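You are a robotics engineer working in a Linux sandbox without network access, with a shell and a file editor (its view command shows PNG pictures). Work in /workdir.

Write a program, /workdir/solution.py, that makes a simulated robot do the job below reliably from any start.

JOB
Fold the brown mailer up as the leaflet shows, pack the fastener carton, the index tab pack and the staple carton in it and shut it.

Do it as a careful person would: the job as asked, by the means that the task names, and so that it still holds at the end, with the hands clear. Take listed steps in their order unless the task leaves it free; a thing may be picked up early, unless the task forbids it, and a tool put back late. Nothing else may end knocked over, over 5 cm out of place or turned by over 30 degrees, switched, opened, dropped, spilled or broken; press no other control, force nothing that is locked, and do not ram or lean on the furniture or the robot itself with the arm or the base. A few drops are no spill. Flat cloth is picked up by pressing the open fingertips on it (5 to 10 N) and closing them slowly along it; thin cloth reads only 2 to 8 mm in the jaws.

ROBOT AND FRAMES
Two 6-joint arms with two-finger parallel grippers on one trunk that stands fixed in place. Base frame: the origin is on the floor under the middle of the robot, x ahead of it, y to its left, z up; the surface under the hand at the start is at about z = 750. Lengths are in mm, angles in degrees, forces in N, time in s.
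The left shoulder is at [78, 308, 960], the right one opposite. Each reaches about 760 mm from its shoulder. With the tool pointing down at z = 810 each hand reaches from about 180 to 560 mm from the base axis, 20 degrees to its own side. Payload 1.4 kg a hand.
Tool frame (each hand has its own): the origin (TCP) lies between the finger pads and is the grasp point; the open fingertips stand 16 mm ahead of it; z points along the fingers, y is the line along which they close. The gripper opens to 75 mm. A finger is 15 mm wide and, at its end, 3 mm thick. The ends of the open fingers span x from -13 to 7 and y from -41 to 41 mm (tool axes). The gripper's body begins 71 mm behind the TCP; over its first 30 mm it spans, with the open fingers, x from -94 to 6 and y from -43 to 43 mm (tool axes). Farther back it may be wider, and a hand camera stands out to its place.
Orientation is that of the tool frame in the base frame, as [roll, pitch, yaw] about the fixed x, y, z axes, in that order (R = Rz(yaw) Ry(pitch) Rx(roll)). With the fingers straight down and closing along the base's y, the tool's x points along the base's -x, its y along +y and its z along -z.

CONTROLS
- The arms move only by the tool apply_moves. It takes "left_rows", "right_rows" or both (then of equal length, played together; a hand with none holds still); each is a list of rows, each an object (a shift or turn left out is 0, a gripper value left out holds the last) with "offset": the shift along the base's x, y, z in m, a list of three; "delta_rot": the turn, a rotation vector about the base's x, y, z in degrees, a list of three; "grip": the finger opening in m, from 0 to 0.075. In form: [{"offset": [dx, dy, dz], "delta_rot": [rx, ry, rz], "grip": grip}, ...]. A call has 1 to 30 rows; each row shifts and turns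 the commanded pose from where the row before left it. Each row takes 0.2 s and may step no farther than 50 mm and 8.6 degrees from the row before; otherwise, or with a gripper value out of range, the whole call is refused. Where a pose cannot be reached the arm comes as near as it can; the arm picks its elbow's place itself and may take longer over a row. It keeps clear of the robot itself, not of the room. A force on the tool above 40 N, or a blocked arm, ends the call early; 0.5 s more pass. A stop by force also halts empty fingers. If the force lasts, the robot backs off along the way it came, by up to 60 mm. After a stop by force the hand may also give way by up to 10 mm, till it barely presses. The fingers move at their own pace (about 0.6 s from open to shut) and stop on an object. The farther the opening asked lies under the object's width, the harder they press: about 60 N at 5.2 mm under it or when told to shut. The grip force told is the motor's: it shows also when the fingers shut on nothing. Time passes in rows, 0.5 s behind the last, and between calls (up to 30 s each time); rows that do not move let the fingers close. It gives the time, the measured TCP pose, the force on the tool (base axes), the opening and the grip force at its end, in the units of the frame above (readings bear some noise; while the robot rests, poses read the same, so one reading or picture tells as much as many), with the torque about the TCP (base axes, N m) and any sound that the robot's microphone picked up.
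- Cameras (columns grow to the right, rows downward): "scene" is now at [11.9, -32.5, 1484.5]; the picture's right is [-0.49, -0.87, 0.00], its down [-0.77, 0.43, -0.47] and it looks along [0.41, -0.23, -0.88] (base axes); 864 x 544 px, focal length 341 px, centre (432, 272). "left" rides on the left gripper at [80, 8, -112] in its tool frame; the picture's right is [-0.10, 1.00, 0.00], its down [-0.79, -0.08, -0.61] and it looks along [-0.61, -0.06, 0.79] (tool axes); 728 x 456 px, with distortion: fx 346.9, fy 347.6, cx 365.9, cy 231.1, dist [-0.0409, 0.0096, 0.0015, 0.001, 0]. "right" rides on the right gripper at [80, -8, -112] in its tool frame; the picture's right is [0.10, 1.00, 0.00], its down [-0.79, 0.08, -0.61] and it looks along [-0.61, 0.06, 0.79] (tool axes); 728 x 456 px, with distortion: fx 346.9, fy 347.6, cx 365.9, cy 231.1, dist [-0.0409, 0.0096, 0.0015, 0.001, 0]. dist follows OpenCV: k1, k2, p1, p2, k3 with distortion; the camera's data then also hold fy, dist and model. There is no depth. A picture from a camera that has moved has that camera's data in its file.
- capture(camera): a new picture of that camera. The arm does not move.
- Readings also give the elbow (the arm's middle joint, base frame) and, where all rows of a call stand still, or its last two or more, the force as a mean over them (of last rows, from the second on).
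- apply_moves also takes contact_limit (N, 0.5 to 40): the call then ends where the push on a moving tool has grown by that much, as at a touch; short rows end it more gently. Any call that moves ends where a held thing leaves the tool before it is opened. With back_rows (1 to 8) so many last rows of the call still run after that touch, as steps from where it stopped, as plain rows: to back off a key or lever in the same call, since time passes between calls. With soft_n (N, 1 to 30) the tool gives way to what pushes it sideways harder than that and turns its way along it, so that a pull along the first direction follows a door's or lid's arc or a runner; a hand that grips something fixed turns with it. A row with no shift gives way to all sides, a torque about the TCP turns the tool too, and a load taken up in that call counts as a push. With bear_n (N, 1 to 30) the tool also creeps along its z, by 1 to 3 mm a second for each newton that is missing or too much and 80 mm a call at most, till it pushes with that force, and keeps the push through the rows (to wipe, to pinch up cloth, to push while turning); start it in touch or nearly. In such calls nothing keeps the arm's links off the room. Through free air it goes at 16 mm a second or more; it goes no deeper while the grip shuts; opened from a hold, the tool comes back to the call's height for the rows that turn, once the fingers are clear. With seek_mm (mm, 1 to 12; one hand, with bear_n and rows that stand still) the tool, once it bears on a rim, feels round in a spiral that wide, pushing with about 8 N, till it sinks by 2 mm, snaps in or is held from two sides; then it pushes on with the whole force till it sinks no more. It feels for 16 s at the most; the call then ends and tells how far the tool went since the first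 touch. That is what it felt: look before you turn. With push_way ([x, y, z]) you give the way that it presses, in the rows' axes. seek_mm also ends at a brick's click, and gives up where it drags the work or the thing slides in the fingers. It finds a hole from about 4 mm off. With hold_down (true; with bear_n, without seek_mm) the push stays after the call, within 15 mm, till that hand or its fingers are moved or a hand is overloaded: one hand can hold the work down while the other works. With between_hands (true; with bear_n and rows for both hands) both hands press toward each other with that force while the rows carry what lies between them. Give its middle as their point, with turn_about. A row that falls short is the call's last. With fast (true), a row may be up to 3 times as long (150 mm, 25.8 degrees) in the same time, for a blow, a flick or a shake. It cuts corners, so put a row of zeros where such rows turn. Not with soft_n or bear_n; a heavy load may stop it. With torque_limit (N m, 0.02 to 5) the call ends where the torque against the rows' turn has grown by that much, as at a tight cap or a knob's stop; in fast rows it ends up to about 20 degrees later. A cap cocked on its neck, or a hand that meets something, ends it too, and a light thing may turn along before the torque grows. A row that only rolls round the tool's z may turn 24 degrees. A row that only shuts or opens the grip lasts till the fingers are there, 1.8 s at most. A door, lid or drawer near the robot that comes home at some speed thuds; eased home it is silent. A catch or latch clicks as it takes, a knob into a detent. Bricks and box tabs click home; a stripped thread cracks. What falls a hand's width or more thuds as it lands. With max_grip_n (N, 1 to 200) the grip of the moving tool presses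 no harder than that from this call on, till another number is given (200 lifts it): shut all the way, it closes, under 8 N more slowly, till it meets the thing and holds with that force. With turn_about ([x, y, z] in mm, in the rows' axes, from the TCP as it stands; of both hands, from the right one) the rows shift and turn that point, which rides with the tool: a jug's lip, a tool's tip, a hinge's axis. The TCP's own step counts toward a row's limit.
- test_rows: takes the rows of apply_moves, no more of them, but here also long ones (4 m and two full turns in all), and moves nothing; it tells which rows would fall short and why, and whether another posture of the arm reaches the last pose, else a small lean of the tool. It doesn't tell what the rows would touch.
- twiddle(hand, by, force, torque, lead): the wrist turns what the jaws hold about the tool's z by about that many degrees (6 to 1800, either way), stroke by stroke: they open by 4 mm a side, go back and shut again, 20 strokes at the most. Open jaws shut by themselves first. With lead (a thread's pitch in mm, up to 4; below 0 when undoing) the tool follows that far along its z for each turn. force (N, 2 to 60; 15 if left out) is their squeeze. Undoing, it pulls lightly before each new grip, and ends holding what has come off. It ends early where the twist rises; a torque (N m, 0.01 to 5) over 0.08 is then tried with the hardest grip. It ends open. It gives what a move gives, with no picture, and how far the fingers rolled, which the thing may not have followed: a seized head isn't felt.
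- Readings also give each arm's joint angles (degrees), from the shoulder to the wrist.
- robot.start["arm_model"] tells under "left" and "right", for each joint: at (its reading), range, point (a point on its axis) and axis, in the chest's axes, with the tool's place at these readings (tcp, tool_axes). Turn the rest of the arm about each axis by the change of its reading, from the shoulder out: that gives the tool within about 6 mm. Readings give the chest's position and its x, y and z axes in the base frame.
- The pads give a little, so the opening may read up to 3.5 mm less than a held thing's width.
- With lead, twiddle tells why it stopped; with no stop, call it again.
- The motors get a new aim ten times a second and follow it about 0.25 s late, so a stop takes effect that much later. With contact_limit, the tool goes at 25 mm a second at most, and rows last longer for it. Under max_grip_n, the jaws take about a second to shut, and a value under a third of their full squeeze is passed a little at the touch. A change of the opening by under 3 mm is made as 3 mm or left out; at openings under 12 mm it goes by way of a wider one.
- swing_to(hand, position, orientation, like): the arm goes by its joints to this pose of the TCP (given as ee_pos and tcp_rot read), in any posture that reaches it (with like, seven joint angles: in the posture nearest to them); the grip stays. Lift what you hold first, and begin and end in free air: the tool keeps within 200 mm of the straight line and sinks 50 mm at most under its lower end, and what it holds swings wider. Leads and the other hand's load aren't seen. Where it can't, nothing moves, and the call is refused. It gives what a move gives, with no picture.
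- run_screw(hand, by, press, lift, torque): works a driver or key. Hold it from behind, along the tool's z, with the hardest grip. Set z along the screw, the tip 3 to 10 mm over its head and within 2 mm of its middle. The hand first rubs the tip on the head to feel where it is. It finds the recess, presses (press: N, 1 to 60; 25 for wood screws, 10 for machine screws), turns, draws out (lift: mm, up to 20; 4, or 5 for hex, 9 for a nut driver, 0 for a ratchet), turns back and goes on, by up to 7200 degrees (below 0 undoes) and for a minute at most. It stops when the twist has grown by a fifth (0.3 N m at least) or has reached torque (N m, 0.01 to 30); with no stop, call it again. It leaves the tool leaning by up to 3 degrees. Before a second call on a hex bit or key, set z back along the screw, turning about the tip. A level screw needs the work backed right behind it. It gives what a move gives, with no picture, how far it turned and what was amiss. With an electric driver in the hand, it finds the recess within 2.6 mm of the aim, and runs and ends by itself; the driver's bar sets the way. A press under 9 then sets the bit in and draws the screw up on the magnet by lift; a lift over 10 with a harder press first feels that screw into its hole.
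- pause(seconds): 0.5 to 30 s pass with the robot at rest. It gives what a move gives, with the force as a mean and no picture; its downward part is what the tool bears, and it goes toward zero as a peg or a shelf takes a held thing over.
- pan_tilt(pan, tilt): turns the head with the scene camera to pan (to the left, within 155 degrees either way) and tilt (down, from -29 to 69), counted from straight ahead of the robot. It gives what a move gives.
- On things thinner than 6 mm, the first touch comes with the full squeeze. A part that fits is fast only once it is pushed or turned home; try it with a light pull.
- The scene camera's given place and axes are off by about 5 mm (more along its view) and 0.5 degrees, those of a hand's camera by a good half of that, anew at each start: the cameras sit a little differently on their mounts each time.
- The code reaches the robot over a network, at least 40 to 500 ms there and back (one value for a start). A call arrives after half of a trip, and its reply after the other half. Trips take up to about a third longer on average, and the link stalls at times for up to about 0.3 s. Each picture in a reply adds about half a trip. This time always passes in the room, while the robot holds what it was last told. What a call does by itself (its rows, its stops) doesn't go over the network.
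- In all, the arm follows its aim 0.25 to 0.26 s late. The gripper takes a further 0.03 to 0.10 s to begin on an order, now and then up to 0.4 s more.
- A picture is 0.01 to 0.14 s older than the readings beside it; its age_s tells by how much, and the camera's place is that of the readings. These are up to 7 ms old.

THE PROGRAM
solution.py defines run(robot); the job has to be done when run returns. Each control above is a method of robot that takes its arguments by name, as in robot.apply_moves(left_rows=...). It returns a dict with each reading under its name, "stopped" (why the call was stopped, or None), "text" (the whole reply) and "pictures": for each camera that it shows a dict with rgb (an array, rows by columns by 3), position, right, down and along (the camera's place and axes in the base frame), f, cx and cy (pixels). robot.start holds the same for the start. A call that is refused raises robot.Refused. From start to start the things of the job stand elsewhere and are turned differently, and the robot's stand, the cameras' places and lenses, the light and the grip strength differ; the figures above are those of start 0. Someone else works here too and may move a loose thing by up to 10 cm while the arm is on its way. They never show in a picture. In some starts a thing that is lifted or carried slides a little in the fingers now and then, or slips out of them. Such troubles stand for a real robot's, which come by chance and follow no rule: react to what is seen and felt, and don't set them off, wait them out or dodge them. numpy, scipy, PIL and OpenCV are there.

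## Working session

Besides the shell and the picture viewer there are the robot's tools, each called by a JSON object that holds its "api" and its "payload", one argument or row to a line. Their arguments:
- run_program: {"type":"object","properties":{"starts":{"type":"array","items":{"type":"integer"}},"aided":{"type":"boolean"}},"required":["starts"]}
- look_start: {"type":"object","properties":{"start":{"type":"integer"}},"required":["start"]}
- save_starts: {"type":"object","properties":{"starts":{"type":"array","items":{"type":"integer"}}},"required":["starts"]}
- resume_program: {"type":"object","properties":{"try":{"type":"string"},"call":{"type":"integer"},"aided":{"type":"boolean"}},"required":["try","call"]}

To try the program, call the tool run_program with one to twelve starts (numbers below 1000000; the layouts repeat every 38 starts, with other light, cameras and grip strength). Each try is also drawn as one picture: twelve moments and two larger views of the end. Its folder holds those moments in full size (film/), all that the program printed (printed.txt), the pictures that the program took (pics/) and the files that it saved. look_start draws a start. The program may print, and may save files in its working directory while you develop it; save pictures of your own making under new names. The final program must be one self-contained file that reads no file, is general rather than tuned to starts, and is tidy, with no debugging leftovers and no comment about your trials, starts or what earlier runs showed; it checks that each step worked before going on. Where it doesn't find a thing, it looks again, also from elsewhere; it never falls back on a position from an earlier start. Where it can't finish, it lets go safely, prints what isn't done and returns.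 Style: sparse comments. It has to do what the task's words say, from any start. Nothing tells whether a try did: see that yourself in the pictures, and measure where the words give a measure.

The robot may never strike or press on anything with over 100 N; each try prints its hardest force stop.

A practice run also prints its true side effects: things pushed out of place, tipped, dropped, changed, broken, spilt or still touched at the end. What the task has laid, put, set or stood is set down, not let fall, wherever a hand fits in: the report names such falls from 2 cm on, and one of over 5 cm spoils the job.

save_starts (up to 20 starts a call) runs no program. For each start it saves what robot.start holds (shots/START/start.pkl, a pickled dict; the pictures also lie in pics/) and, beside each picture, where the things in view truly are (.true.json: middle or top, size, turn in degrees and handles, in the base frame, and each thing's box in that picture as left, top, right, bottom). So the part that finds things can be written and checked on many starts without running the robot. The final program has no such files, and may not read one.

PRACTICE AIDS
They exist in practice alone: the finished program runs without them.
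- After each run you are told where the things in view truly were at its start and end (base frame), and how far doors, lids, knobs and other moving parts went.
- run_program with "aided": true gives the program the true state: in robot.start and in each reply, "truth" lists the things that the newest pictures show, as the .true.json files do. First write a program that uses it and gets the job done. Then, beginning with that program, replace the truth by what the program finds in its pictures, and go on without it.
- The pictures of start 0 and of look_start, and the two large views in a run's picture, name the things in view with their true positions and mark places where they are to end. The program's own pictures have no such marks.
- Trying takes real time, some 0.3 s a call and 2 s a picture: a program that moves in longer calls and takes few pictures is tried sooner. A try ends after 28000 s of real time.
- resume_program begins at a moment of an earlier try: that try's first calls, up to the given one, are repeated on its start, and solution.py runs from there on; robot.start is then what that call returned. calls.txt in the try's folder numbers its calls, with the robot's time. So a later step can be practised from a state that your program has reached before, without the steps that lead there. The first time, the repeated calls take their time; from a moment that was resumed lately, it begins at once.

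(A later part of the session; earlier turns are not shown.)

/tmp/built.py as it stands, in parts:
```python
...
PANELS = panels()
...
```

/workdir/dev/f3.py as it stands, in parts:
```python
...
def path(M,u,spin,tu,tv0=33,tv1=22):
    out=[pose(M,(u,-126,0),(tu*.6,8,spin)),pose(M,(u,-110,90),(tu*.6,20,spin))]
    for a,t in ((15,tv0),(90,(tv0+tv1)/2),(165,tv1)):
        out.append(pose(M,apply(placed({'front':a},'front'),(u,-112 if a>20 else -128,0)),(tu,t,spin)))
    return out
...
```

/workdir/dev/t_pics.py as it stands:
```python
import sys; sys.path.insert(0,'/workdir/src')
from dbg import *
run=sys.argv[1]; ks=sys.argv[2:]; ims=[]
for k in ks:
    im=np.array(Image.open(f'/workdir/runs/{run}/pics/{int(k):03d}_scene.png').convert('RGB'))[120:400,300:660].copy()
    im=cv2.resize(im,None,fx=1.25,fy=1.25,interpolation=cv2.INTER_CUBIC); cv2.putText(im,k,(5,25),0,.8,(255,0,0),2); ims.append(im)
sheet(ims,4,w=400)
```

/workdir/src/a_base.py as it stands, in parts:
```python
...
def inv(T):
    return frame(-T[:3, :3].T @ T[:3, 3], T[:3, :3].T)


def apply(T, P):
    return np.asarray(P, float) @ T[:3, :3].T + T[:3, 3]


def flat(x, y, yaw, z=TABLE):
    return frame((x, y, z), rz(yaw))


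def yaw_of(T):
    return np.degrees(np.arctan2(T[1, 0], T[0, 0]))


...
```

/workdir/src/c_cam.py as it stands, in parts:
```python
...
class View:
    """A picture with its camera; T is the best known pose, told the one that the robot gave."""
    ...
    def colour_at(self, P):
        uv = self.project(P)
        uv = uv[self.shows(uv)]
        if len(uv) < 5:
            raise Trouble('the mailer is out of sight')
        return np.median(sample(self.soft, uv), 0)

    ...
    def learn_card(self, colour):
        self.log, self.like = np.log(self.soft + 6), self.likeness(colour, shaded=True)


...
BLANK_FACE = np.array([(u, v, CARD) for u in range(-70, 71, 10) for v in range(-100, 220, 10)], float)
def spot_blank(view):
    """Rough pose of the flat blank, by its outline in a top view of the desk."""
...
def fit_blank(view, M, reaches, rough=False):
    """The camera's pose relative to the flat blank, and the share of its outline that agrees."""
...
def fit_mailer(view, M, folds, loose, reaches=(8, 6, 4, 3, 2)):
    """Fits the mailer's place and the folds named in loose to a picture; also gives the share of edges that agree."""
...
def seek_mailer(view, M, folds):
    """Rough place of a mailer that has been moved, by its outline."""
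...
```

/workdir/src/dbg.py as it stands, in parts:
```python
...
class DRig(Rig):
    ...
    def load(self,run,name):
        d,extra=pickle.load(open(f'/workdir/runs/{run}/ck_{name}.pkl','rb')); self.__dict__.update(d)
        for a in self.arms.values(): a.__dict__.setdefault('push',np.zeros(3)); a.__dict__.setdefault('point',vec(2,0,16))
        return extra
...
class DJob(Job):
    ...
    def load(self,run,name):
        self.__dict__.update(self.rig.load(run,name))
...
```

{"api": "run_program", "payload": {
  "starts": [204,208,119,118,106,111],
  "aided": true
}}

```text
start 204: the program ran to its end; ended at 816 s after 450 calls; force stops 0; side effects: none; picture: runs/076_start204/film.png
truly, at the start (base frame, mm): brown mailer middle [411.0, -272.0, 751.0], turned -90.0 degrees; fastener carton middle [340.0, 90.0, 766.0], turned -93.0 degrees; brown mailer inside top [415.0, -272.0, 753.0], turned -90.0 degrees; index tab pack middle [425.0, 90.0, 766.0], turned -90.0 degrees; staple carton middle [510.0, 90.0, 766.0], turned -87.0 degrees; brown mailer front wall middle [320.0, -272.0, 751.0], turned to 0.0 degrees (shut 90.0, open 0.0); brown mailer left front ear middle [321.0, -157.0, 751.0], turned to -0.0 degrees (shut 90.0, open 0.0); brown mailer left outer wall middle [411.0, -144.0, 751.0], turned to -0.0 degrees (shut 90.0, open 0.0); brown mailer left wall top middle [411.0, -106.0, 751.0], turned to 0.0 degrees (shut 90.0, open 0.0); brown mailer left inner wall middle [411.0, -69.0, 751.0], turned to 0.0 degrees (shut 90.0, open 0.0); brown mailer right front ear middle [321.0, -388.0, 751.0], turned to -0.0 degrees (shut 90.0, open 0.0); brown mailer left back ear middle [502.0, -157.0, 751.0], turned to 0.0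 degrees (shut 90.0, open 0.0); brown mailer back wall middle [503.0, -272.0, 751.0], turned to -0.0 degrees (shut 90.0, open 0.0); brown mailer right outer wall middle [411.0, -400.0, 751.0], turned to -0.0 degrees (shut 90.0, open 0.0); brown mailer right wall top middle [411.0, -438.0, 751.0], turned to 0.0 degrees (shut 90.0, open 0.0); brown mailer right back ear middle [502.0, -388.0, 751.0], turned to 0.0 degrees (shut 90.0, open 0.0)
truly, at the end (base frame, mm): brown mailer middle [407.0, -238.0, 755.0], turned -49.0 degrees; fastener carton middle [340.0, 90.0, 766.0], turned -93.0 degrees; brown mailer inside top [411.0, -236.0, 756.0], turned -49.0 degrees; index tab pack middle [425.0, 90.0, 766.0], turned -90.0 degrees; staple carton middle [510.0, 90.0, 766.0], turned -87.0 degrees; brown mailer right front ear middle [415.0, -384.0, 767.0], turned to 0.0 degrees (shut 90.0, open 0.0); brown mailer front wall middle [339.0, -297.0, 767.0], turned to 10.4 degrees (shut 90.0, open 0.0); brown mailer left front ear middle [264.0, -209.0, 767.0], turned to 0.0 degrees (shut 90.0, open 0.0); brown mailer right outer wall middle [491.0, -335.0, 756.0], turned to 0.8 degrees (shut 90.0, open 0.0); brown mailer right wall top middle [516.0, -364.0, 756.0], turned to -0.1 degrees (shut 90.0, open 0.0); brown mailer right inner wall middle [540.0, -392.0, 757.0], turned to 0.0 degrees (shut 90.0, open 0.0); brown mailer left outer wall middle [324.0, -141.0, 756.0], turned to 0.8 degrees (shut 90.0, open 0.0); brown mailer left wall top middle [299.0, -113.0, 756.0], turned to 0.1 degrees (shut 90.0, open 0.0); brown mailer right back ear middle [552.0, -267.0, 752.0], turned to 0.1 degrees (shut 90.0, open 0.0); brown mailer back wall middle [477.0, -178.0,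 752.0], turned to 3.7 degrees (shut 90.0, open 0.0); cleaning drawer middle [363.0, -700.0, 637.0], slid to 0.0 (shut 0.0, open 270.0)
truly, parts that move: brown mailer front wall turns from 90 (shut) to 0 (open) degrees: 0 at the start, 0 to 30.7 on the way, 10.4 at the end; brown mailer left front ear turns from 90 (shut) to 0 (open) degrees: -0 at the start, -0 to -0 on the way, 0 at the end; brown mailer left outer wall turns from 90 (shut) to 0 (open) degrees: -0 at the start, -0 to 3.4 on the way, 0.8 at the end; brown mailer left wall top turns from 90 (shut) to 0 (open) degrees: 0 at the start, 0 to 0.1 on the way, 0.1 at the end; brown mailer left inner wall turns from 90 (shut) to 0 (open) degrees: 0 at the start, 0 to 0 on the way, -0 at the end; brown mailer right front ear turns from 90 (shut) to 0 (open) degrees: -0 at the start, -0 to -0 on the way, 0 at the end; brown mailer left back ear turns from 90 (shut) to 0 (open) degrees: 0 at the start, -0.1 to 0.2 on the way, 0.2 at the end; brown mailer back wall turns from 90 (shut) to 0 (open) degrees: -0 at the start, -0 to 21.7 on the way, 3.7 at the end

start 208: the program ran to its end; ended at 901 s after 448 calls; force stops 0; side effects: none; picture: runs/076_start208/film.png
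truly, at the start (base frame, mm): brown mailer middle [275.0, -172.0, 751.0], turned -97.0 degrees; fastener carton middle [290.0, 190.0, 766.0], turned -93.0 degrees; brown mailer inside top [279.0, -173.0, 753.0], turned -97.0 degrees; index tab pack middle [375.0, 190.0, 766.0], turned -90.0 degrees; staple carton middle [460.0, 190.0, 766.0], turned -87.0 degrees; goods board middle [375.0, 190.0, 754.0], turned -90.0 degrees; brown mailer left inner wall middle [301.0, 29.0, 751.0], turned to 0.0 degrees (shut 90.0, open 0.0); brown mailer back wall middle [367.0, -184.0, 751.0], turned to -0.0 degrees (shut 90.0, open 0.0); brown mailer left outer wall middle [292.0, -45.0, 751.0], turned to -0.0 degrees (shut 90.0, open 0.0); brown mailer left back ear middle [380.0, -69.0, 751.0], turned to 0.0 degrees (shut 90.0, open 0.0); brown mailer left wall top middle [297.0, -8.0, 751.0], turned to 0.0 degrees (shut 90.0, open 0.0); brown mailer front wall middle [184.0, -160.0, 751.0], turned to 0.0 degrees (shut 90.0, open 0.0); brown mailer left front ear middle [200.0, -46.0, 751.0], turned to -0.0 degrees (shut 90.0, open 0.0); brown mailer lid middle [456.0, -196.0, 751.0], turned to -0.0 degrees (shut 90.0, open 0.0); brown mailer left lid wing middle [470.0, -89.0, 751.0], turned to 0.0 degrees (shut 90.0, open 0.0); brown mailer right back ear middle [350.0, -298.0, 751.0], turned to 0.0 degrees (shut 90.0, open 0.0)
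truly, at the end (base frame, mm): brown mailer middle [407.0, -245.0, 754.0], turned -49.0 degrees; fastener carton middle [290.0, 190.0, 766.0], turned -93.0 degrees; brown mailer inside top [410.0, -242.0, 755.0], turned -49.0 degrees; index tab pack middle [375.0, 190.0, 766.0], turned -90.0 degrees; staple carton middle [460.0, 190.0, 766.0], turned -87.0 degrees; brown mailer front wall middle [339.0, -305.0, 764.0], turned to 11.6 degrees (shut 90.0, open 0.0); brown mailer right front ear middle [416.0, -391.0, 763.0], turned to 0.0 degrees (shut 90.0, open 0.0); brown mailer left front ear middle [263.0, -217.0, 763.0], turned to 0.0 degrees (shut 90.0, open 0.0); brown mailer right outer wall middle [491.0, -341.0, 754.0], turned to 0.6 degrees (shut 90.0, open 0.0); brown mailer right wall top middle [517.0, -369.0, 754.0], turned to -0.1 degrees (shut 90.0, open 0.0); goods board middle [375.0, 190.0, 754.0], turned -90.0 degrees; brown mailer right inner wall middle [541.0, -397.0, 755.0], turned to 0.0 degrees (shut 90.0, open 0.0); cleaning drawer middle [313.0, -600.0, 637.0], slid to 0.0 (shut 0.0, open 270.0); brown mailer left outer wall middle [322.0, -149.0, 754.0], turned to 0.6 degrees (shut 90.0, open 0.0); brown mailer left wall top middle [297.0, -120.0, 754.0], turned to 0.1 degrees (shut 90.0, open 0.0); brown mailer right back ear middle [551.0, -272.0, 752.0], turned to 0.1 degrees (shut 90.0, open 0.0)
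truly, parts that move: brown mailer left inner wall turns from 90 (shut) to 0 (open) degrees: 0 at the start, 0 to 0 on the way, -0 at the end; brown mailer back wall turns from 90 (shut) to 0 (open) degrees: -0 at the start, -0 to 20.8 on the way, 2.5 at the end; brown mailer left outer wall turns from 90 (shut) to 0 (open) degrees: -0 at the start, -0 to 3.4 on the way, 0.6 at the end; brown mailer left back ear turns from 90 (shut) to 0 (open) degrees: 0 at the start, 0 to 0.2 on the way, 0.2 at the end; brown mailer left wall top turns from 90 (shut) to 0 (open) degrees: 0 at the start, 0 to 0.1 on the way, 0.1 at the end; brown mailer front wall turns from 90 (shut) to 0 (open) degrees: 0 at the start, 0 to 31.2 on the way, 11.6 at the end; brown mailer left front ear turns from 90 (shut) to 0 (open) degrees: -0 at the start, -0 to -0 on the way, 0 at the end; brown mailer lid turns from 90 (shut) to 0 (open) degrees: -0 at the start, -0 to 0.1 on the way, 0.1 at the end

start 119: the program ran to its end; ended at 733 s after 454 calls; force stops 0; side effects: none; picture: runs/076_start119/film.png
truly, at the start (base frame, mm): brown mailer middle [432.0, -125.0, 751.0], turned -87.0 degrees; fastener carton middle [340.0, 290.0, 766.0], turned -93.0 degrees; brown mailer inside top [436.0, -124.0, 753.0], turned -87.0 degrees; index tab pack middle [425.0, 290.0, 766.0], turned -90.0 degrees; staple carton middle [510.0, 290.0, 766.0], turned -87.0 degrees; brown mailer left front ear middle [335.0, -14.0, 751.0], turned to -0.0 degrees (shut 90.0, open 0.0); brown mailer front wall middle [341.0, -130.0, 751.0], turned to 0.0 degrees (shut 90.0, open 0.0); brown mailer left outer wall middle [425.0, 3.0, 751.0], turned to -0.0 degrees (shut 90.0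, open 0.0); brown mailer left wall top middle [423.0, 41.0, 751.0], turned to 0.0 degrees (shut 90.0, open 0.0); brown mailer right front ear middle [348.0, -245.0, 751.0], turned to -0.0 degrees (shut 90.0, open 0.0); brown mailer left inner wall middle [421.0, 78.0, 751.0], turned to 0.0 degrees (shut 90.0, open 0.0); brown mailer right outer wall middle [440.0, -252.0, 751.0], turned to -0.0 degrees (shut 90.0, open 0.0); brown mailer left back ear middle [516.0, -4.0, 751.0], turned to 0.0 degrees (shut 90.0, open 0.0); brown mailer back wall middle [524.0, -119.0, 751.0], turned to -0.0 degrees (shut 90.0, open 0.0); brown mailer right wall top middle [442.0, -290.0, 751.0], turned to 0.0 degrees (shut 90.0, open 0.0); goods board middle [425.0, 290.0, 754.0], turned -90.0 degrees
truly, at the end (base frame, mm): brown mailer middle [403.0, -242.0, 755.0], turned -51.0 degrees; fastener carton middle [340.0, 290.0, 766.0], turned -93.0 degrees; brown mailer inside top [406.0, -240.0, 756.0], turned -51.0 degrees; index tab pack middle [425.0, 290.0, 766.0], turned -90.0 degrees; staple carton middle [510.0, 290.0, 766.0], turned -87.0 degrees; brown mailer right front ear middle [407.0, -388.0, 767.0], turned to 0.0 degrees (shut 90.0, open 0.0); brown mailer front wall middle [333.0, -300.0, 767.0], turned to 12.5 degrees (shut 90.0, open 0.0); brown mailer left front ear middle [260.0, -210.0, 767.0], turned to -0.0 degrees (shut 90.0, open 0.0); goods board middle [425.0, 290.0, 754.0], turned -90.0 degrees; brown mailer right outer wall middle [484.0, -341.0, 755.0], turned to 0.7 degrees (shut 90.0, open 0.0); brown mailer right wall top middle [508.0, -371.0, 756.0], turned to -0.1 degrees (shut 90.0, open 0.0); cleaning drawer middle [363.0, -500.0, 637.0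], slid to 0.0 (shut 0.0, open 270.0); brown mailer right inner wall middle [531.0, -399.0, 756.0], turned to 0.0 degrees (shut 90.0, open 0.0); stationery drawer middle [364.0, 300.0, 637.0], slid to 0.0 (shut 0.0, open 270.0); brown mailer left outer wall middle [321.0, -143.0, 755.0], turned to 0.7 degrees (shut 90.0, open 0.0); brown mailer left wall top middle [297.0, -114.0, 756.0], turned to 0.0 degrees (shut 90.0, open 0.0)
truly, parts that move: brown mailer left front ear turns from 90 (shut) to 0 (open) degrees: -0 at the start, -0 to -0 on the way, -0 at the end; brown mailer front wall turns from 90 (shut) to 0 (open) degrees: 0 at the start, 0 to 30.6 on the way, 12.5 at the end; brown mailer left outer wall turns from 90 (shut) to 0 (open) degrees: -0 at the start, -0 to 3.6 on the way, 0.7 at the end; brown mailer left wall top turns from 90 (shut) to 0 (open) degrees: 0 at the start, 0 to 0 on the way, 0 at the end; brown mailer right front ear turns from 90 (shut) to 0 (open) degrees: -0 at the start, -0 to -0 on the way, 0 at the end; brown mailer left inner wall turns from 90 (shut) to 0 (open) degrees: 0 at the start, 0 to 0 on the way, -0 at the end; brown mailer right outer wall turns from 90 (shut) to 0 (open) degrees: -0 at the start, -0 to 3.4 on the way, 0.7 at the end; brown mailer left back ear turns from 90 (shut) to 0 (open) degrees: 0 at the start, -0.1 to 0.2 on the way, 0.2 at the end

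start 118: the program ran to its end; ended at 805 s after 474 calls; force stops 0; side effects: none; picture: runs/076_start118/film.png
truly, at the start (base frame, mm): brown mailer middle [441.0, -270.0, 751.0], turned -134.0 degrees; fastener carton middle [340.0, 90.0, 766.0], turned -93.0 degrees; brown mailer inside top [444.0, -273.0, 753.0], turned -134.0 degrees; index tab pack middle [425.0, 90.0, 766.0], turned -90.0 degrees; staple carton middle [510.0, 90.0, 766.0], turned -87.0 degrees; brown mailer right front ear middle [295.0, -290.0, 751.0], turned to -0.0 degrees (shut 90.0, open 0.0); brown mailer front wall middle [375.0, -207.0, 751.0], turned to 0.0 degrees (shut 90.0, open 0.0); brown mailer right outer wall middle [352.0, -362.0, 751.0], turned to -0.0 degrees (shut 90.0, open 0.0); brown mailer right wall top middle [325.0, -389.0, 751.0], turned to 0.0 degrees (shut 90.0, open 0.0); brown mailer right inner wall middle [299.0, -416.0, 751.0], turned to 0.0 degrees (shut 90.0, open 0.0); brown mailer left front ear middle [456.0, -124.0, 751.0], turned to -0.0 degrees (shut 90.0, open 0.0); brown mailer right back ear middle [425.0, -416.0, 751.0], turned to 0.0 degrees (shut 90.0, open 0.0); brown mailer back wall middle [507.0, -335.0, 751.0], turned to -0.0 degrees (shut 90.0, open 0.0); brown mailer left outer wall middle [530.0, -178.0, 751.0], turned to -0.0 degrees (shut 90.0, open 0.0); brown mailer left wall top middle [556.0, -151.0, 751.0], turned to 0.0 degrees (shut 90.0, open 0.0); brown mailer left back ear middle [586.0, -251.0, 751.0], turned to 0.0 degrees (shut 90.0, open 0.0)
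truly, at the end (base frame, mm): brown mailer middle [395.0, -244.0, 754.0], turned -50.0 degrees; fastener carton middle [340.0, 90.0, 766.0], turned -94.0 degrees; brown mailer inside top [398.0, -241.0, 756.0], turned -50.0 degrees; index tab pack middle [425.0, 90.0, 766.0], turned -90.0 degrees; staple carton middle [510.0, 90.0, 766.0], turned -87.0 degrees; brown mailer right front ear middle [402.0, -390.0, 766.0], turned to 0.0 degrees (shut 90.0, open 0.0); brown mailer front wall middle [326.0, -302.0, 766.0], turned to 11.7 degrees (shut 90.0, open 0.0); brown mailer left front ear middle [252.0, -213.0, 766.0], turned to 0.0 degrees (shut 90.0, open 0.0); brown mailer right outer wall middle [478.0, -341.0, 755.0], turned to 0.6 degrees (shut 90.0, open 0.0); brown mailer right wall top middle [502.0, -370.0, 755.0], turned to -0.1 degrees (shut 90.0, open 0.0); brown mailer right inner wall middle [526.0, -399.0, 756.0], turned to 0.0 degrees (shut 90.0, open 0.0); brown mailer left outer wall middle [312.0, -146.0, 755.0], turned to 0.7 degrees (shut 90.0, open 0.0); brown mailer left wall top middle [288.0, -117.0, 755.0], turned to 0.1 degrees (shut 90.0, open 0.0); brown mailer right back ear middle [539.0, -273.0, 752.0], turned to 0.1 degrees (shut 90.0, open 0.0); brown mailer back wall middle [465.0, -184.0, 752.0], turned to 3.0 degrees (shut 90.0, open 0.0); brown mailer left inner wall middle [264.0, -89.0, 756.0], turned to 0.0 degrees (shut 90.0, open 0.0)
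truly, parts that move: brown mailer right front ear turns from 90 (shut) to 0 (open) degrees: -0 at the start, -0 to -0 on the way, 0 at the end; brown mailer front wall turns from 90 (shut) to 0 (open) degrees: 0 at the start, 0 to 32.1 on the way, 11.7 at the end; brown mailer right outer wall turns from 90 (shut) to 0 (open) degrees: -0 at the start, -0 to 3.5 on the way, 0.6 at the end; brown mailer right wall top turns from 90 (shut) to 0 (open) degrees: 0 at the start, -0.1 to 0.1 on the way, -0.1 at the end; brown mailer right inner wall turns from 90 (shut) to 0 (open) degrees: 0 at the start, 0 to 0.2 on the way, 0 at the end; brown mailer left front ear turns from 90 (shut) to 0 (open) degrees: -0 at the start, -0 to -0 on the way, 0 at the end; brown mailer right back ear turns from 90 (shut) to 0 (open) degrees: 0 at the start, 0 to 0.1 on the way, 0.1 at the end; brown mailer back wall turns from 90 (shut) to 0 (open) degrees: -0 at the start, -0 to 22.4 on the way, 3 at the end

start 106: the program ran to its end; ended at 737 s after 441 calls; force stops 0; side effects: none; picture: runs/076_start106/film.png
truly, at the start (base frame, mm): brown mailer middle [414.0, -218.0, 751.0], turned -74.0 degrees; fastener carton middle [340.0, 140.0, 766.0], turned -93.0 degrees; brown mailer inside top [418.0, -217.0, 753.0], turned -74.0 degrees; index tab pack middle [425.0, 140.0, 766.0], turned -90.0 degrees; staple carton middle [510.0, 140.0, 766.0], turned -87.0 degrees; brown mailer left front ear middle [294.0, -132.0, 751.0], turned to -0.0 degrees (shut 90.0, open 0.0); brown mailer left outer wall middle [378.0, -95.0, 751.0], turned to -0.0 degrees (shut 90.0, open 0.0); brown mailer left wall top middle [367.0, -59.0, 751.0], turned to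 0.0 degrees (shut 90.0, open 0.0); brown mailer front wall middle [326.0, -244.0, 751.0], turned to 0.0 degrees (shut 90.0, open 0.0); goods board middle [425.0, 140.0, 754.0], turned -90.0 degrees; brown mailer left inner wall middle [357.0, -23.0, 751.0], turned to 0.0 degrees (shut 90.0, open 0.0); brown mailer left back ear middle [469.0, -82.0, 751.0], turned to 0.0 degrees (shut 90.0, open 0.0); brown mailer back wall middle [502.0, -192.0, 751.0], turned to -0.0 degrees (shut 90.0, open 0.0); brown mailer right front ear middle [359.0, -354.0, 751.0], turned to -0.0 degrees (shut 90.0, open 0.0); brown mailer right outer wall middle [449.0, -341.0, 751.0], turned to -0.0 degrees (shut 90.0, open 0.0); stationery drawer middle [364.0, 150.0, 637.0], slid to 0.0 (shut 0.0, open 270.0)
truly, at the end (base frame, mm): brown mailer middle [392.0, -240.0, 756.0], turned -52.0 degrees; fastener carton middle [340.0, 140.0, 766.0], turned -93.0 degrees; brown mailer inside top [395.0, -237.0, 757.0], turned -52.0 degrees; index tab pack middle [425.0, 140.0, 766.0], turned -90.0 degrees; staple carton middle [510.0, 140.0, 766.0], turned -87.0 degrees; brown mailer right front ear middle [394.0, -386.0, 769.0], turned to 0.0 degrees (shut 90.0, open 0.0); brown mailer front wall middle [321.0, -296.0, 769.0], turned to 10.6 degrees (shut 90.0, open 0.0); brown mailer left front ear middle [250.0, -205.0, 769.0], turned to -0.0 degrees (shut 90.0, open 0.0); brown mailer right outer wall middle [471.0, -340.0, 756.0], turned to 0.7 degrees (shut 90.0, open 0.0); brown mailer right wall top middle [495.0, -370.0, 757.0], turned to -0.0 degrees (shut 90.0, open 0.0); brown mailer right inner wall middle [518.0, -399.0, 757.0], turned to 0.0 degrees (shut 90.0, open 0.0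); brown mailer left outer wall middle [313.0, -139.0, 756.0], turned to 0.6 degrees (shut 90.0, open 0.0); cleaning drawer middle [363.0, -650.0, 637.0], slid to 0.0 (shut 0.0, open 270.0); brown mailer right back ear middle [535.0, -275.0, 752.0], turned to 0.1 degrees (shut 90.0, open 0.0); brown mailer left wall top middle [289.0, -110.0, 757.0], turned to 0.0 degrees (shut 90.0, open 0.0); brown mailer back wall middle [464.0, -183.0, 752.0], turned to 4.5 degrees (shut 90.0, open 0.0)
truly, parts that move: brown mailer left front ear turns from 90 (shut) to 0 (open) degrees: -0 at the start, -0 to -0 on the way, -0 at the end; brown mailer left outer wall turns from 90 (shut) to 0 (open) degrees: -0 at the start, -0 to 3.4 on the way, 0.6 at the end; brown mailer left wall top turns from 90 (shut) to 0 (open) degrees: 0 at the start, 0 to 0.1 on the way, 0 at the end; brown mailer front wall turns from 90 (shut) to 0 (open) degrees: 0 at the start, 0 to 31.4 on the way, 10.6 at the end; brown mailer left inner wall turns from 90 (shut) to 0 (open) degrees: 0 at the start, 0 to 0 on the way, -0 at the end; brown mailer left back ear turns from 90 (shut) to 0 (open) degrees: 0 at the start, 0 to 0.2 on the way, 0.2 at the end; brown mailer back wall turns from 90 (shut) to 0 (open) degrees: -0 at the start, -0 to 21.1 on the way, 4.5 at the end; brown mailer right front ear turns from 90 (shut) to 0 (open) degrees: -0 at the start, -0 to -0 on the way, 0 at the end

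start 111: the program ran to its end; ended at 767 s after 450 calls; force stops 0; side effects: none; picture: runs/076_start111/film.png
truly, at the start (base frame, mm): brown mailer middle [403.0, -65.0, 751.0], turned -105.0 degrees; fastener carton middle [390.0, 290.0, 766.0], turned -93.0 degrees; brown mailer inside top [407.0, -66.0, 753.0], turned -105.0 degrees; index tab pack middle [475.0, 290.0, 766.0], turned -90.0 degrees; staple carton middle [560.0, 290.0, 766.0], turned -87.0 degrees; brown mailer front wall middle [314.0, -41.0, 751.0], turned to 0.0 degrees (shut 90.0, open 0.0); brown mailer right front ear middle [285.0, -152.0, 751.0], turned to -0.0 degrees (shut 90.0, open 0.0); brown mailer right outer wall middle [369.0, -188.0, 751.0], turned to -0.0 degrees (shut 90.0, open 0.0); brown mailer right wall top middle [359.0, -225.0, 751.0], turned to 0.0 degrees (shut 90.0, open 0.0); brown mailer left front ear middle [346.0, 70.0, 751.0], turned to -0.0 degrees (shut 90.0, open 0.0); brown mailer back wall middle [492.0, -90.0, 751.0], turned to -0.0 degrees (shut 90.0, open 0.0); brown mailer left outer wall middle [437.0, 58.0, 751.0], turned to -0.0 degrees (shut 90.0, open 0.0); brown mailer right back ear middle [459.0, -201.0, 751.0], turned to 0.0 degrees (shut 90.0, open 0.0); brown mailer right inner wall middle [349.0, -261.0, 751.0], turned to 0.0 degrees (shut 90.0, open 0.0); brown mailer left wall top middle [447.0, 95.0, 751.0], turned to 0.0 degrees (shut 90.0, open 0.0); brown mailer left back ear middle [521.0, 22.0, 751.0], turned to 0.0 degrees (shut 90.0, open 0.0)
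truly, at the end (base frame, mm): brown mailer middle [403.0, -241.0, 754.0], turned -48.0 degrees; fastener carton middle [390.0, 290.0, 766.0], turned -93.0 degrees; brown mailer inside top [406.0, -238.0, 755.0], turned -48.0 degrees; index tab pack middle [475.0, 290.0, 766.0], turned -90.0 degrees; staple carton middle [560.0, 290.0, 766.0], turned -87.0 degrees; brown mailer right front ear middle [413.0, -387.0, 765.0], turned to 0.0 degrees (shut 90.0, open 0.0); brown mailer front wall middle [335.0, -301.0, 765.0], turned to 10.9 degrees (shut 90.0, open 0.0); brown mailer left front ear middle [259.0, -214.0, 765.0], turned to -0.0 degrees (shut 90.0, open 0.0); brown mailer right outer wall middle [488.0, -336.0, 755.0], turned to 0.6 degrees (shut 90.0, open 0.0); brown mailer right wall top middle [513.0, -364.0, 755.0], turned to -0.1 degrees (shut 90.0, open 0.0); goods board middle [475.0, 290.0, 754.0], turned -90.0 degrees; brown mailer right inner wall middle [538.0, -392.0, 755.0], turned to 0.0 degrees (shut 90.0, open 0.0); cleaning drawer middle [413.0, -500.0, 637.0], slid to 0.0 (shut 0.0, open 270.0); brown mailer left outer wall middle [318.0, -145.0, 755.0], turned to 0.7 degrees (shut 90.0, open 0.0); stationery drawer middle [414.0, 300.0, 637.0], slid to 0.0 (shut 0.0, open 270.0); brown mailer left wall top middle [292.0, -117.0, 755.0], turned to -0.0 degrees (shut 90.0, open 0.0)
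truly, parts that move: brown mailer front wall turns from 90 (shut) to 0 (open) degrees: 0 at the start, 0 to 32.3 on the way, 10.9 at the end; brown mailer right front ear turns from 90 (shut) to 0 (open) degrees: -0 at the start, -0 to -0 on the way, 0 at the end; brown mailer right outer wall turns from 90 (shut) to 0 (open) degrees: -0 at the start, -0 to 3.3 on the way, 0.6 at the end; brown mailer right wall top turns from 90 (shut) to 0 (open) degrees: 0 at the start, -0.1 to 0 on the way, -0.1 at the end; brown mailer left front ear turns from 90 (shut) to 0 (open) degrees: -0 at the start, -0 to -0 on the way, -0 at the end; brown mailer back wall turns from 90 (shut) to 0 (open) degrees: -0 at the start, -0 to 21.7 on the way, 2.6 at the end; brown mailer left outer wall turns from 90 (shut) to 0 (open) degrees: -0 at the start, -0 to 3.6 on the way, 0.7 at the end; brown mailer right back ear turns from 90 (shut) to 0 (open) degrees: 0 at the start, 0 to 0.1 on the way, 0.1 at the end
```

```bash
cd /workdir && cp old/solution_074.py solution.py; cat > dev/peelsum.py <<'E'
import sys,glob,collections
for d in sorted(glob.glob(f'/workdir/runs/{sys.argv[1]}_*')):
    r=collections.defaultdict(str)
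    for l in open(d+'/out.txt'):
        if l.startswith('TRIAL'): w=l.split(); r[w[1]]+=w[2]
        elif l.startswith('TROUBLE'): print(l[:120].strip())
    print(d[-3:],' '.join(f'{k}:{v}' for k,v in sorted(r.items())))
E
python3 dev/peelsum.py 076; grep TRIAL runs/076_start204/out.txt | cut -c7-110 | head -32
```

```text
106 base:1111 corner:1111 f13:0111 fast:1111 full:1111 rot:1111 tv0:0000 tv14:1111
111 base:1111 corner:1111 f13:0111 fast:1111 full:1111 rot:1111 tv0:0000 tv14:1111
118 base:1111 corner:1111 f13:1111 fast:1111 full:1111 rot:1111 tv0:0000 tv14:1111
119 base:1111 corner:1111 f13:1111 fast:1111 full:1111 rot:1111 tv0:0000 tv14:1111
204 base:1111 corner:1111 f13:1111 fast:1111 full:1111 rot:1111 tv0:0000 tv14:1111
208 base:1111 corner:1111 f13:0111 fast:1111 full:1111 rot:1111 tv0:0000 tv14:1111
tv0 0 t0 F-0.0 p0[3.3 2.8 2. ] p1[16.5 60.9 50.8] after0.9
full 1 t9 F4.7 p0[2.7 4.1 1.6] p1[ 9.6 15.  36.8] after1.2
f13 1 t13 F6.8 p0[-2.3  3.7  1.4] p1[ 7.  22.7 40.3] after1.2
tv14 1 t9 F4.7 p0[0.4 2.4 1.5] p1[ 1.4  9.6 36.4] after1.0
fast 1 t10 F4.8 p0[1.  2.6 1.1] p1[ 4.3 12.  36.6] after1.2
rot 1 t18 F6.9 p0[-0.7  3.   1.1] p1[ 8.5 28.5 46.2] after5.9
corner 1 t18 F15.4 p0[0.1 3.6 1.3] p1[ 1.3 31.3 45.3] after5.6
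base 1 t15 F18.7 p0[0.5 3.5 1.2] p1[ 1.  27.3 42.4] after5.0
base 1 t15 F20.6 p0[1.7 3.4 1. ] p1[ 2.4 29.1 43. ] after5.6
rot 1 t17 F19.0 p0[-1.7  3.3  1.1] p1[ 8.1 37.5 49.8] after9.6
full 1 t16 F20.5 p0[-2.7  4.6  1.2] p1[-0.1 33.3 43. ] after6.7
tv0 0 t2 F9.5 p0[3.4 2.8 2.4] p1[14.4 50.3 43.4] after3.3
fast 1 t15 F17.9 p0[-0.9  3.8  1.2] p1[ 1.4 27.6 41.8] after7.0
corner 1 t17 F19.9 p0[0.1 3.9 1.5] p1[ 2.3 33.1 45.2] after4.7
tv14 1 t20 F17.5 p0[2.9 8.4 1.6] p1[ 7.5 42.8 51. ] after6.2
f13 1 t20 F21.4 p0[-0.7  3.9  1.1] p1[ 6.  44.  47.1] after8.3
rot 1 t17 F19.0 p0[-0.9  3.2  1.2] p1[ 5.9 34.8 48.8] after5.5
base 1 t16 F21.1 p0[0.2 3.8 1.1] p1[ 0.4 33.7 44. ] after7.7
full 1 t17 F21.3 p0[1.  4.1 1.4] p1[ 5.6 35.6 45.3] after6.1
tv14 1 t21 F19.1 p0[1.9 9.4 1.6] p1[ 9.7 43.6 53.1] after6.7
corner 1 t17 F22.0 p0[0.1 3.3 1.1] p1[ 3.7 33.3 47.2] after4.9
fast 1 t15 F21.6 p0[-1.1  2.9  1. ] p1[ 1.3 30.4 42. ] after5.2
tv0 0 t2 F10.1 p0[1.4 1.9 2. ] p1[ 9.5 46.6 43.1] after2.7
f13 1 t22 F20.7 p0[2.6 4.3 1.3] p1[10.  51.8 50.8] after6.2
tv14 1 t21 F16.0 p0[2.6 7.9 1.6] p1[ 8.3 43.1 50.1] after6.8
base 1 t16 F18.1 p0[-0.8  2.6  0.9] p1[ 1.4 29.9 41.1] after4.2
fast 1 t15 F19.8 p0[-1.   3.2  1.1] p1[-0.5 31.  41.3] after8.5
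corner 1 t18 F20.8 p0[0.2 3.5 1.1] p1[ 2.9 36.5 46.1] after5.3
full 1 t18 F19.7 p0[-0.5  4.7  1.4] p1[ 3.3 36.6 44.9] after4.4
tv0 0 t2 F10.3 p0[0.5 2.3 2.4] p1[ 7.9 44.7 42. ] after2.5
f13 1 t22 F20.0 p0[-0.6  4.9  1.4] p1[ 7.2 51.1 49.6] after6.1
rot 1 t19 F17.4 p0[0.6 3.1 1.1] p1[ 9.8 39.  51.3] after11.4
```

```bash
cd /workdir && for d in runs/076_*; do echo $d; grep TRIAL $d/out.txt | cut -c7-100 | awk '{print} /after([2-9]|1[0-9])/{exit}' ; done | head -40; grep -h "TRIAL tv14" runs/076_*/out.txt | sed -E 's/.*p0\[([^]]*)\].*/\1/' | awk '{printf "%s ", $2}'
```

```text
runs/076_start106
f13 0 t0 F0.2 p0[-0.9  2.3  0.4] p1[12.7 55.5 52.5] after0.7
tv14 1 t9 F5.0 p0[0.3 1.  1. ] p1[-0.   7.4 36. ] after0.7
corner 1 t10 F5.0 p0[0.  1.7 0.6] p1[ 4.  10.7 36.4] after0.7
full 1 t10 F5.1 p0[0.3 3.  0.5] p1[ 5.9 12.8 37.3] after0.7
rot 1 t17 F7.2 p0[-1.3  1.9  0.5] p1[ 3.2 23.2 43.2] after10.5
runs/076_start111
f13 0 t0 F0.3 p0[-2.1  0.9  0.3] p1[13.  56.7 54.2] after0.3
rot 1 t9 F4.9 p0[ 0.3 -0.1 -0.2] p1[-0.3  5.3 36.2] after0.1
corner 1 t9 F4.7 p0[-3.8  0.1  0.1] p1[-1.1  7.6 34.5] after0.4
full 1 t10 F5.3 p0[-1.1  1.3  0.1] p1[ 3.5 10.5 37.5] after0.4
fast 1 t9 F4.9 p0[-1.8 -0.  -0.2] p1[-1.1  6.9 35.1] after0.3
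tv14 1 t14 F7.1 p0[-2.7 -0.4  0.3] p1[-1.1 15.5 38.9] after4.5
runs/076_start118
base 1 t9 F4.9 p0[-0.6  0.8  0.2] p1[ 2.9  9.1 35.5] after0.9
full 1 t10 F5.2 p0[-0.6  2.2  0.3] p1[ 4.7 12.  37. ] after1.1
tv0 0 t0 F-0.0 p0[1.4 1.3 2.1] p1[15.2 59.  49.9] after1.0
fast 1 t9 F5.2 p0[1.1 1.  0.3] p1[ 2.   8.3 37. ] after1.0
f13 1 t15 F8.3 p0[0.9 1.9 0.7] p1[10.9 24.9 42.6] after5.9
runs/076_start119
rot 1 t9 F5.1 p0[ 0.1  0.2 -0.9] p1[ 1.6  6.2 36.6] after0.6
fast 1 t9 F4.8 p0[ 0.5  0.1 -0.9] p1[ 1.9  6.8 34.2] after0.5
tv0 0 t0 F-0.0 p0[1.9 0.  0.5] p1[13.7 55.8 48. ] after0.5
corner 1 t9 F4.9 p0[-2.8  0.1 -0.7] p1[-1.   6.9 35.2] after1.0
f13 1 t10 F5.9 p0[ 0.1  1.2 -0.9] p1[ 6.5 12.  37. ] after0.7
tv14 1 t16 F7.5 p0[ 2.8 -0.1 -0.7] p1[ 2.  18.1 41. ] after4.5
runs/076_start204
tv0 0 t0 F-0.0 p0[3.3 2.8 2. ] p1[16.5 60.9 50.8] after0.9
full 1 t9 F4.7 p0[2.7 4.1 1.6] p1[ 9.6 15.  36.8] after1.2
f13 1 t13 F6.8 p0[-2.3  3.7  1.4] p1[ 7.  22.7 40.3] after1.2
tv14 1 t9 F4.7 p0[0.4 2.4 1.5] p1[ 1.4  9.6 36.4] after1.0
fast 1 t10 F4.8 p0[1.  2.6 1.1] p1[ 4.3 12.  36.6] after1.2
rot 1 t18 F6.9 p0[-0.7  3.   1.1] p1[ 8.5 28.5 46.2] after5.9
runs/076_start208
f13 0 t0 F0.5 p0[0.8 1.8 0.7] p1[15.9 59.4 55.8] after1.6
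corner 1 t9 F4.4 p0[-1.2  1.4  1.1] p1[ 0.3  8.6 35.2] after1.5
full 1 t10 F4.9 p0[-1.4  2.8  0.7] p1[ 1.7 10.4 36.8] after1.4
rot 1 t18 F7.0 p0[1.3 1.7 0.4] p1[ 6.  26.1 43.2] after6.4
1. 7.5 7.7 5.6 -0.4 5.5 5.6 5.3 5.7 6.2 5.9 6.4 -0.1 1.9 4.2 4.4 2.4 8.4 9.4 7.9 6.3 7.8 6.7 6.7 
```

```bash
cd /workdir && awk '$1>=212 && $1<=246{printf "%s:%s:%s ",$1,$2,substr($4,1,3)}' runs/074_start204/calls.txt; echo; ls runs/074_start204/film; awk '$1>=106 && $1<=122{printf "%s:%s:%s ",$1,$2,substr($4,1,3)}' runs/075_start204/calls.txt; python3 dev/t_pics.py 074_start204 274 277 305 308 319 320 331 332
```

```text
212:499.4:app 213:505.6:app 214:508.4:pau 215:508.7:cap 216:511.0:app 217:514.2:app 218:514.5:cap 219:516.3:app 220:517.5:app 221:518.7:app 222:519.9:app 223:521.2:app 224:523.0:app 225:529.2:app 226:532.0:pau 227:532.2:cap 228:534.4:app 229:537.8:app 230:540.7:app 231:543.1:app 232:548.2:app 233:553.7:app 234:562.4:pau 235:565.4:app 236:566.8:app 237:569.7:app 238:572.9:app 239:578.5:app 240:578.7:cap 241:582.5:app 242:586.2:app 243:586.5:cap 244:591.5:app 245:593.3:app 246:594.5:app 
00_0s.png
01_222s.png
02_506s.png
03_810s.png
04_961s.png
05_1102s.png
06_1156s.png
07_1204s.png
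08_1227s.png
09_1331s.png
10_1425s.png
11_1495s.png
106:247.1:app 107:249.8:pau 108:250.1:cap 109:252.2:app 110:255.3:app 111:258.2:app 112:260.6:app 113:265.8:app 114:271.2:app 115:280.0:pau 116:282.9:app 117:284.3:app 118:287.1:app 119:290.3:app 120:295.9:app 121:296.1:cap 122:300.1:app 
```

View /workdir/dev/v.png

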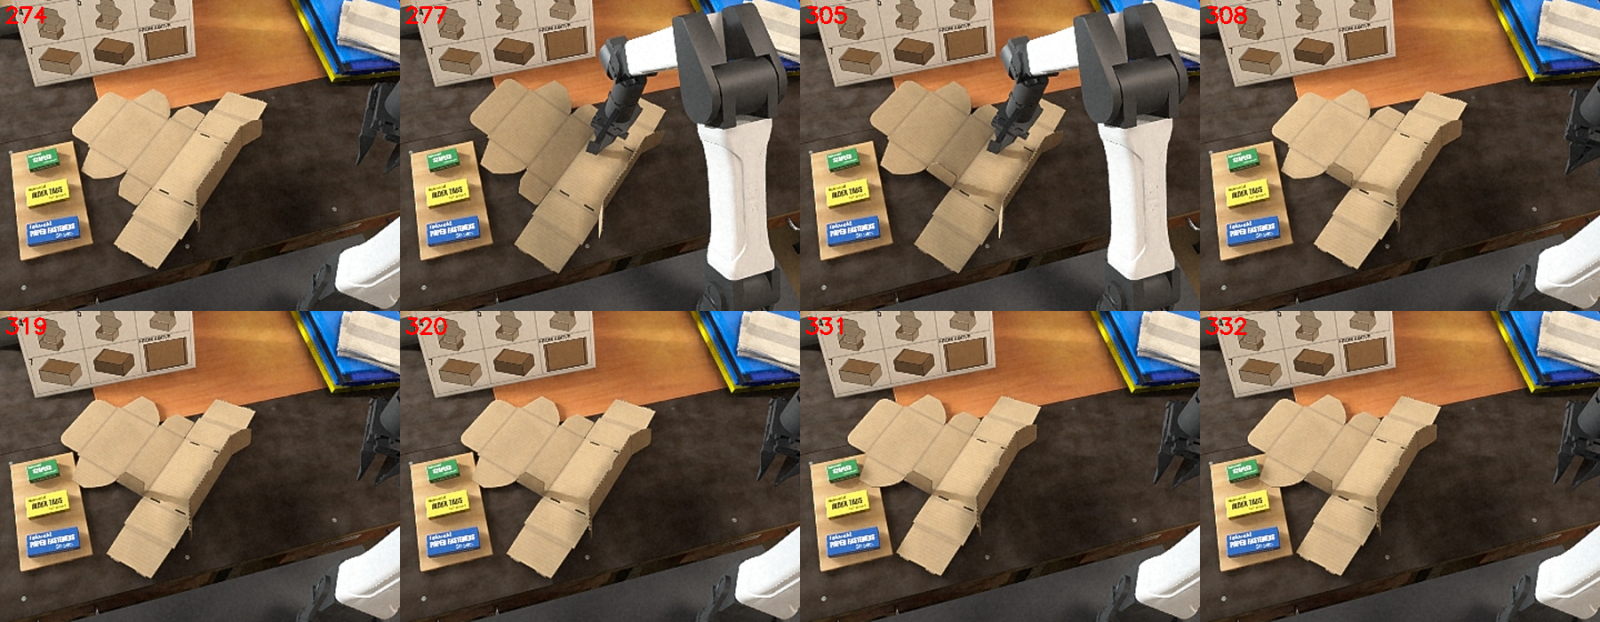

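```bash
cd /workdir && cat > dev/t_fit.py <<'E'
import sys,json; sys.path.insert(0,'/workdir/src')
from dbg import *
def V(run,k):
    d=json.load(open(f'/workdir/runs/{run}/pics/{k:03d}_scene.json')); d['rgb']=np.array(Image.open(f'/workdir/runs/{run}/pics/{k:03d}_scene.png').convert('RGB')); return View('scene',d)
if __name__=='__main__':
    run='074_start204'; v=V(run,235); seen,a=fit_blank(v,spot_blank(v),(8,5,3,2)); X=v.T@inv(seen); M=flat(X[0,3],X[1,3],yaw_of(X)); err=inv(v.told)@M@seen
    card=v.colour_at(apply(X,BLANK_FACE)); print(M[:2,3],yaw_of(M))
    folds=dict.fromkeys(PANELS,0.); folds.update(base=13,back=13,front=91,**{'left front ear':-27,'right front ear':-27}); ims=[]
    for k in (274,277,305,308,319,320,331,332,342):
        v=V(run,k); v.T=v.told@err; v.learn_card(card)
        if k==305: folds['left back ear']=93
        if k in(277,342): folds['base']=0
        if k==308: folds['base']=folds['back']
        if k in (319,331,342): M=seek_mailer(v,M,folds)
        M,folds,s=fit_mailer(v,M,folds,('base','back','front','left front ear','right front ear'))
        print(k,M[:2,3],f'{yaw_of(M):.1f}',{a:round(float(b),1) for a,b in folds.items() if b},f'{s:.2f}')
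E
python3 dev/t_fit.py; awk '$1>=266 && $1<=305{printf "%s:%s:%s ",$1,$2,substr($4,1,3)}' runs/074_start204/calls.txt; echo; sed -n '/checkpoint s3/,/pinched front/p' runs/075_start204/out.txt | cut -c1-200; grep -h -m1 "pinched front" runs/07[35]_*/out.txt | sed -E 's/.*M=[0-9,-]+ //; s/ [lr][fb]e=[-0-9.]+//g' 
```

```text
[ 396.9 -229.7] -49.66582709450531
274 [ 398.8 -231.6] -48.9 {'base': 12.4, 'front': 89.7, 'back': 12.6, 'right front ear': -26.0, 'left front ear': -29.2} 0.94
277 [ 398.  -231.4] -48.9 {'base': 0.8, 'front': 88.5, 'back': 13.7, 'right front ear': -25.3, 'left front ear': -26.9} 0.89
305 [ 398.  -231.3] -49.0 {'base': 0.8, 'front': 88.2, 'back': 12.2, 'right front ear': -25.2, 'left front ear': -26.8, 'left back ear': 93.0} 0.88
308 [ 399.3 -231.4] -48.9 {'base': 11.9, 'front': 89.7, 'back': 12.1, 'right front ear': -25.9, 'left front ear': -28.6, 'left back ear': 93.0} 0.92
319 [ 412.2 -214.5] -47.0 {'base': 9.3, 'front': 90.1, 'back': 12.5, 'right front ear': -25.8, 'left front ear': -28.0, 'left back ear': 93.0} 0.91
320 [ 412.3 -214.6] -47.0 {'base': 9.2, 'front': 90.2, 'back': 12.4, 'right front ear': -25.8, 'left front ear': -28.1, 'left back ear': 93.0} 0.91
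331 [ 427.  -190.9] -45.1 {'base': 9.0, 'front': 90.1, 'back': 12.7, 'right front ear': -25.6, 'left front ear': -29.0, 'left back ear': 93.0} 0.93
332 [ 427.  -190.9] -45.1 {'base': 8.9, 'front': 90.2, 'back': 12.6, 'right front ear': -25.7, 'left front ear': -29.0, 'left back ear': 93.0} 0.93
342 [ 393.7 -234.8] -84.9 {'base': -0.4, 'front': 84.9, 'back': 12.1, 'right front ear': -25.1, 'left front ear': -29.9, 'left back ear': 93.0} 0.79
266:631.4:pau 267:634.0:app 268:635.6:app 269:640.5:app 270:640.8:cap 271:643.9:app 272:647.4:app 273:647.6:cap 274:651.3:app 275:653.1:app 276:654.2:app 277:655.4:app 278:656.6:app 279:659.0:app 280:661.4:app 281:662.6:app 282:664.6:app 283:668.0:app 284:668.2:cap 285:668.9:cap 286:672.5:app 287:674.3:app 288:675.5:app 289:676.6:app 290:677.8:app 291:680.3:app 292:682.7:app 293:683.9:app 294:685.9:app 295:689.2:app 296:689.5:cap 297:690.5:cap 298:694.2:app 299:695.9:app 300:697.2:app 301:698.4:app 302:699.5:app 303:701.7:app 304:703.7:app 305:706.6:app 
== checkpoint s3 at call 151
#154 365s located [ 401.6 -231.2] -51.0 base=12.8 back=12.9 front=90.6 0.88: M=411,-231,765 -51 t13 B=13.0 lfe=-31.2 rfe=-28.3 
#160 377s pinched front: M=414,-228,764 -51 t13 B=13.1 lfe=-31.2 rfe=-28.3 lbe=95.9  R[ 32.2 -44.1  68.6]o2
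-53 t11 B=11.5  R[ 32.6 -46.2  64.3]o2
-52 t14 B=13.8  R[ 29.  -45.   70.4]o2
-51 t13 F=91.9 B=13.3  R[ 31.7 -44.8  66.5]o2
-50 t11 B=11.2  R[ 29.9 -47.7  67.8]o2
-49 t12 F=97.7 B=12.0  R[ 32.2 -41.8  65.7]o2
-51 t11 B=11.3  R[ 32.7 -46.3  64.7]o2
-53 t11 B=11.0  R[ 31.5 -46.8  66.8]o2
-50 t14 B=13.7  R[ 30.9 -43.3  70.2]o2
-50 t12 B=11.7  R[ 31.1 -45.1  68.1]o2
-52 t11 B=11.5  R[ 32.6 -44.9  65.8]o2
-50 t11 B=11.3  R[ 32.  -46.4  68.2]o2
-50 t11 B=11.2  R[ 30.4 -47.1  67.3]o3
-51 t11 B=11.2  R[ 32.  -44.4  64.5]o2
-53 t11 B=11.6  R[ 31.1 -45.6  65.4]o2
-52 t11 B=11.3  R[ 32.7 -46.5  63.6]o2
-48 t13 B=13.6  R[ 33.8 -43.8  67.8]o2
-51 t13 B=13.1  R[ 32.2 -44.1  68.6]o2
-51 t11 B=11.0  R[ 30.7 -48.5  66.8]o2
-53 t12 B=11.9  R[ 33.5 -47.8  70. ]o2
-50 t12 B=12.0  R[ 31.8 -44.6  69.9]o2
```

```bash
cd /workdir && sed -n '/checkpoint s8 /,/checkpoint s11/p' runs/075_start208/out.txt | grep -vE 'located' | sed -E 's/M=[0-9,-]+ -?[0-9]+ t[0-9]+//; s/ (F|B|lfe|rfe|lbe|rbe|lo|ro|lt|rt|li|ri|L|rw|lw)=[-0-9.]+//g; s/  +/ /g' | cut -c1-150 | head -50; echo; for f in runs/06[6-9]_*/out.txt runs/07[35]_*/out.txt; do n=$(grep -c ' carton ' $f); s=$(grep -c ' survey ' $f); [ $n -gt 3 -o $s -gt 2 ] && echo -n "${f:5:12}:c$n,s$s  "; done; echo; ls runs/074_start208/pics | grep left.png | sed 's/_left.png//' | tr '\n' ' '
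```

```text
== checkpoint s8 at call 354
#357 826s wall: L[-92.5 3.1 20. ]o9 R[86.9 5.4 25.5]o9
#371 856s carton [281.5 186.5 758. ] 85.2 [274.6 192.1 758. ] 86.2: 
#376 862s hover [277. 190.4 758. ] 86.1: 
#377 866s sunk 4.8: 
#379 871s gripped 41.4: 
#387 884s over 41.4: L[ -4.4 1.3 107.9]o41
#391 891s down: L[-4.8 1. 4.2]o41
== checkpoint s9 at call 395
#402 915s carton [364.9 184.1 758. ] 86.4 [357.7 177.4 758. ] 89.3: 
#407 921s hover [361.9 179.4 758. ] 89.4: L[-305. 86.3 36. ]o63
#408 925s sunk 5.5: L[-302.8 88.9 5. ]o63
#410 930s gripped 43.9: L[-302.6 88.2 10.4]o44
#419 944s over 43.9: L[ -3.4 2.7 107.7]o44
#423 952s down: L[-5.2 1.1 22.8]o44
== checkpoint s10 at call 427
#434 975s carton [451.5 187.1 758. ] 89.6 [445.9 197. 758. ] 92.6: 
#440 982s hover [447. 194.4 758. ] 92.3: 
#441 986s sunk 6.5: 
#443 991s gripped 37.2: 
#452 1006s over 37.2: L[ -4.6 2.2 106.2]o37
#456 1013s down: L[-3.9 0.7 36.4]o37
== checkpoint s11 at call 460

066_start84/:c5,s2  066_start89/:c0,s4  066_start93/:c6,s2  069_start85/:c5,s2  069_start99/:c4,s2  073_start110:c4,s2  073_start112:c4,s5  
000 007 009 013 015 080 083 085 088 171 173 176 178 210 212 214 217 506 510 534 539 543 546 550 555 559 562 566 569 573 579 583 586 599 604 608 611 615 618 622 627 653 656 
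```

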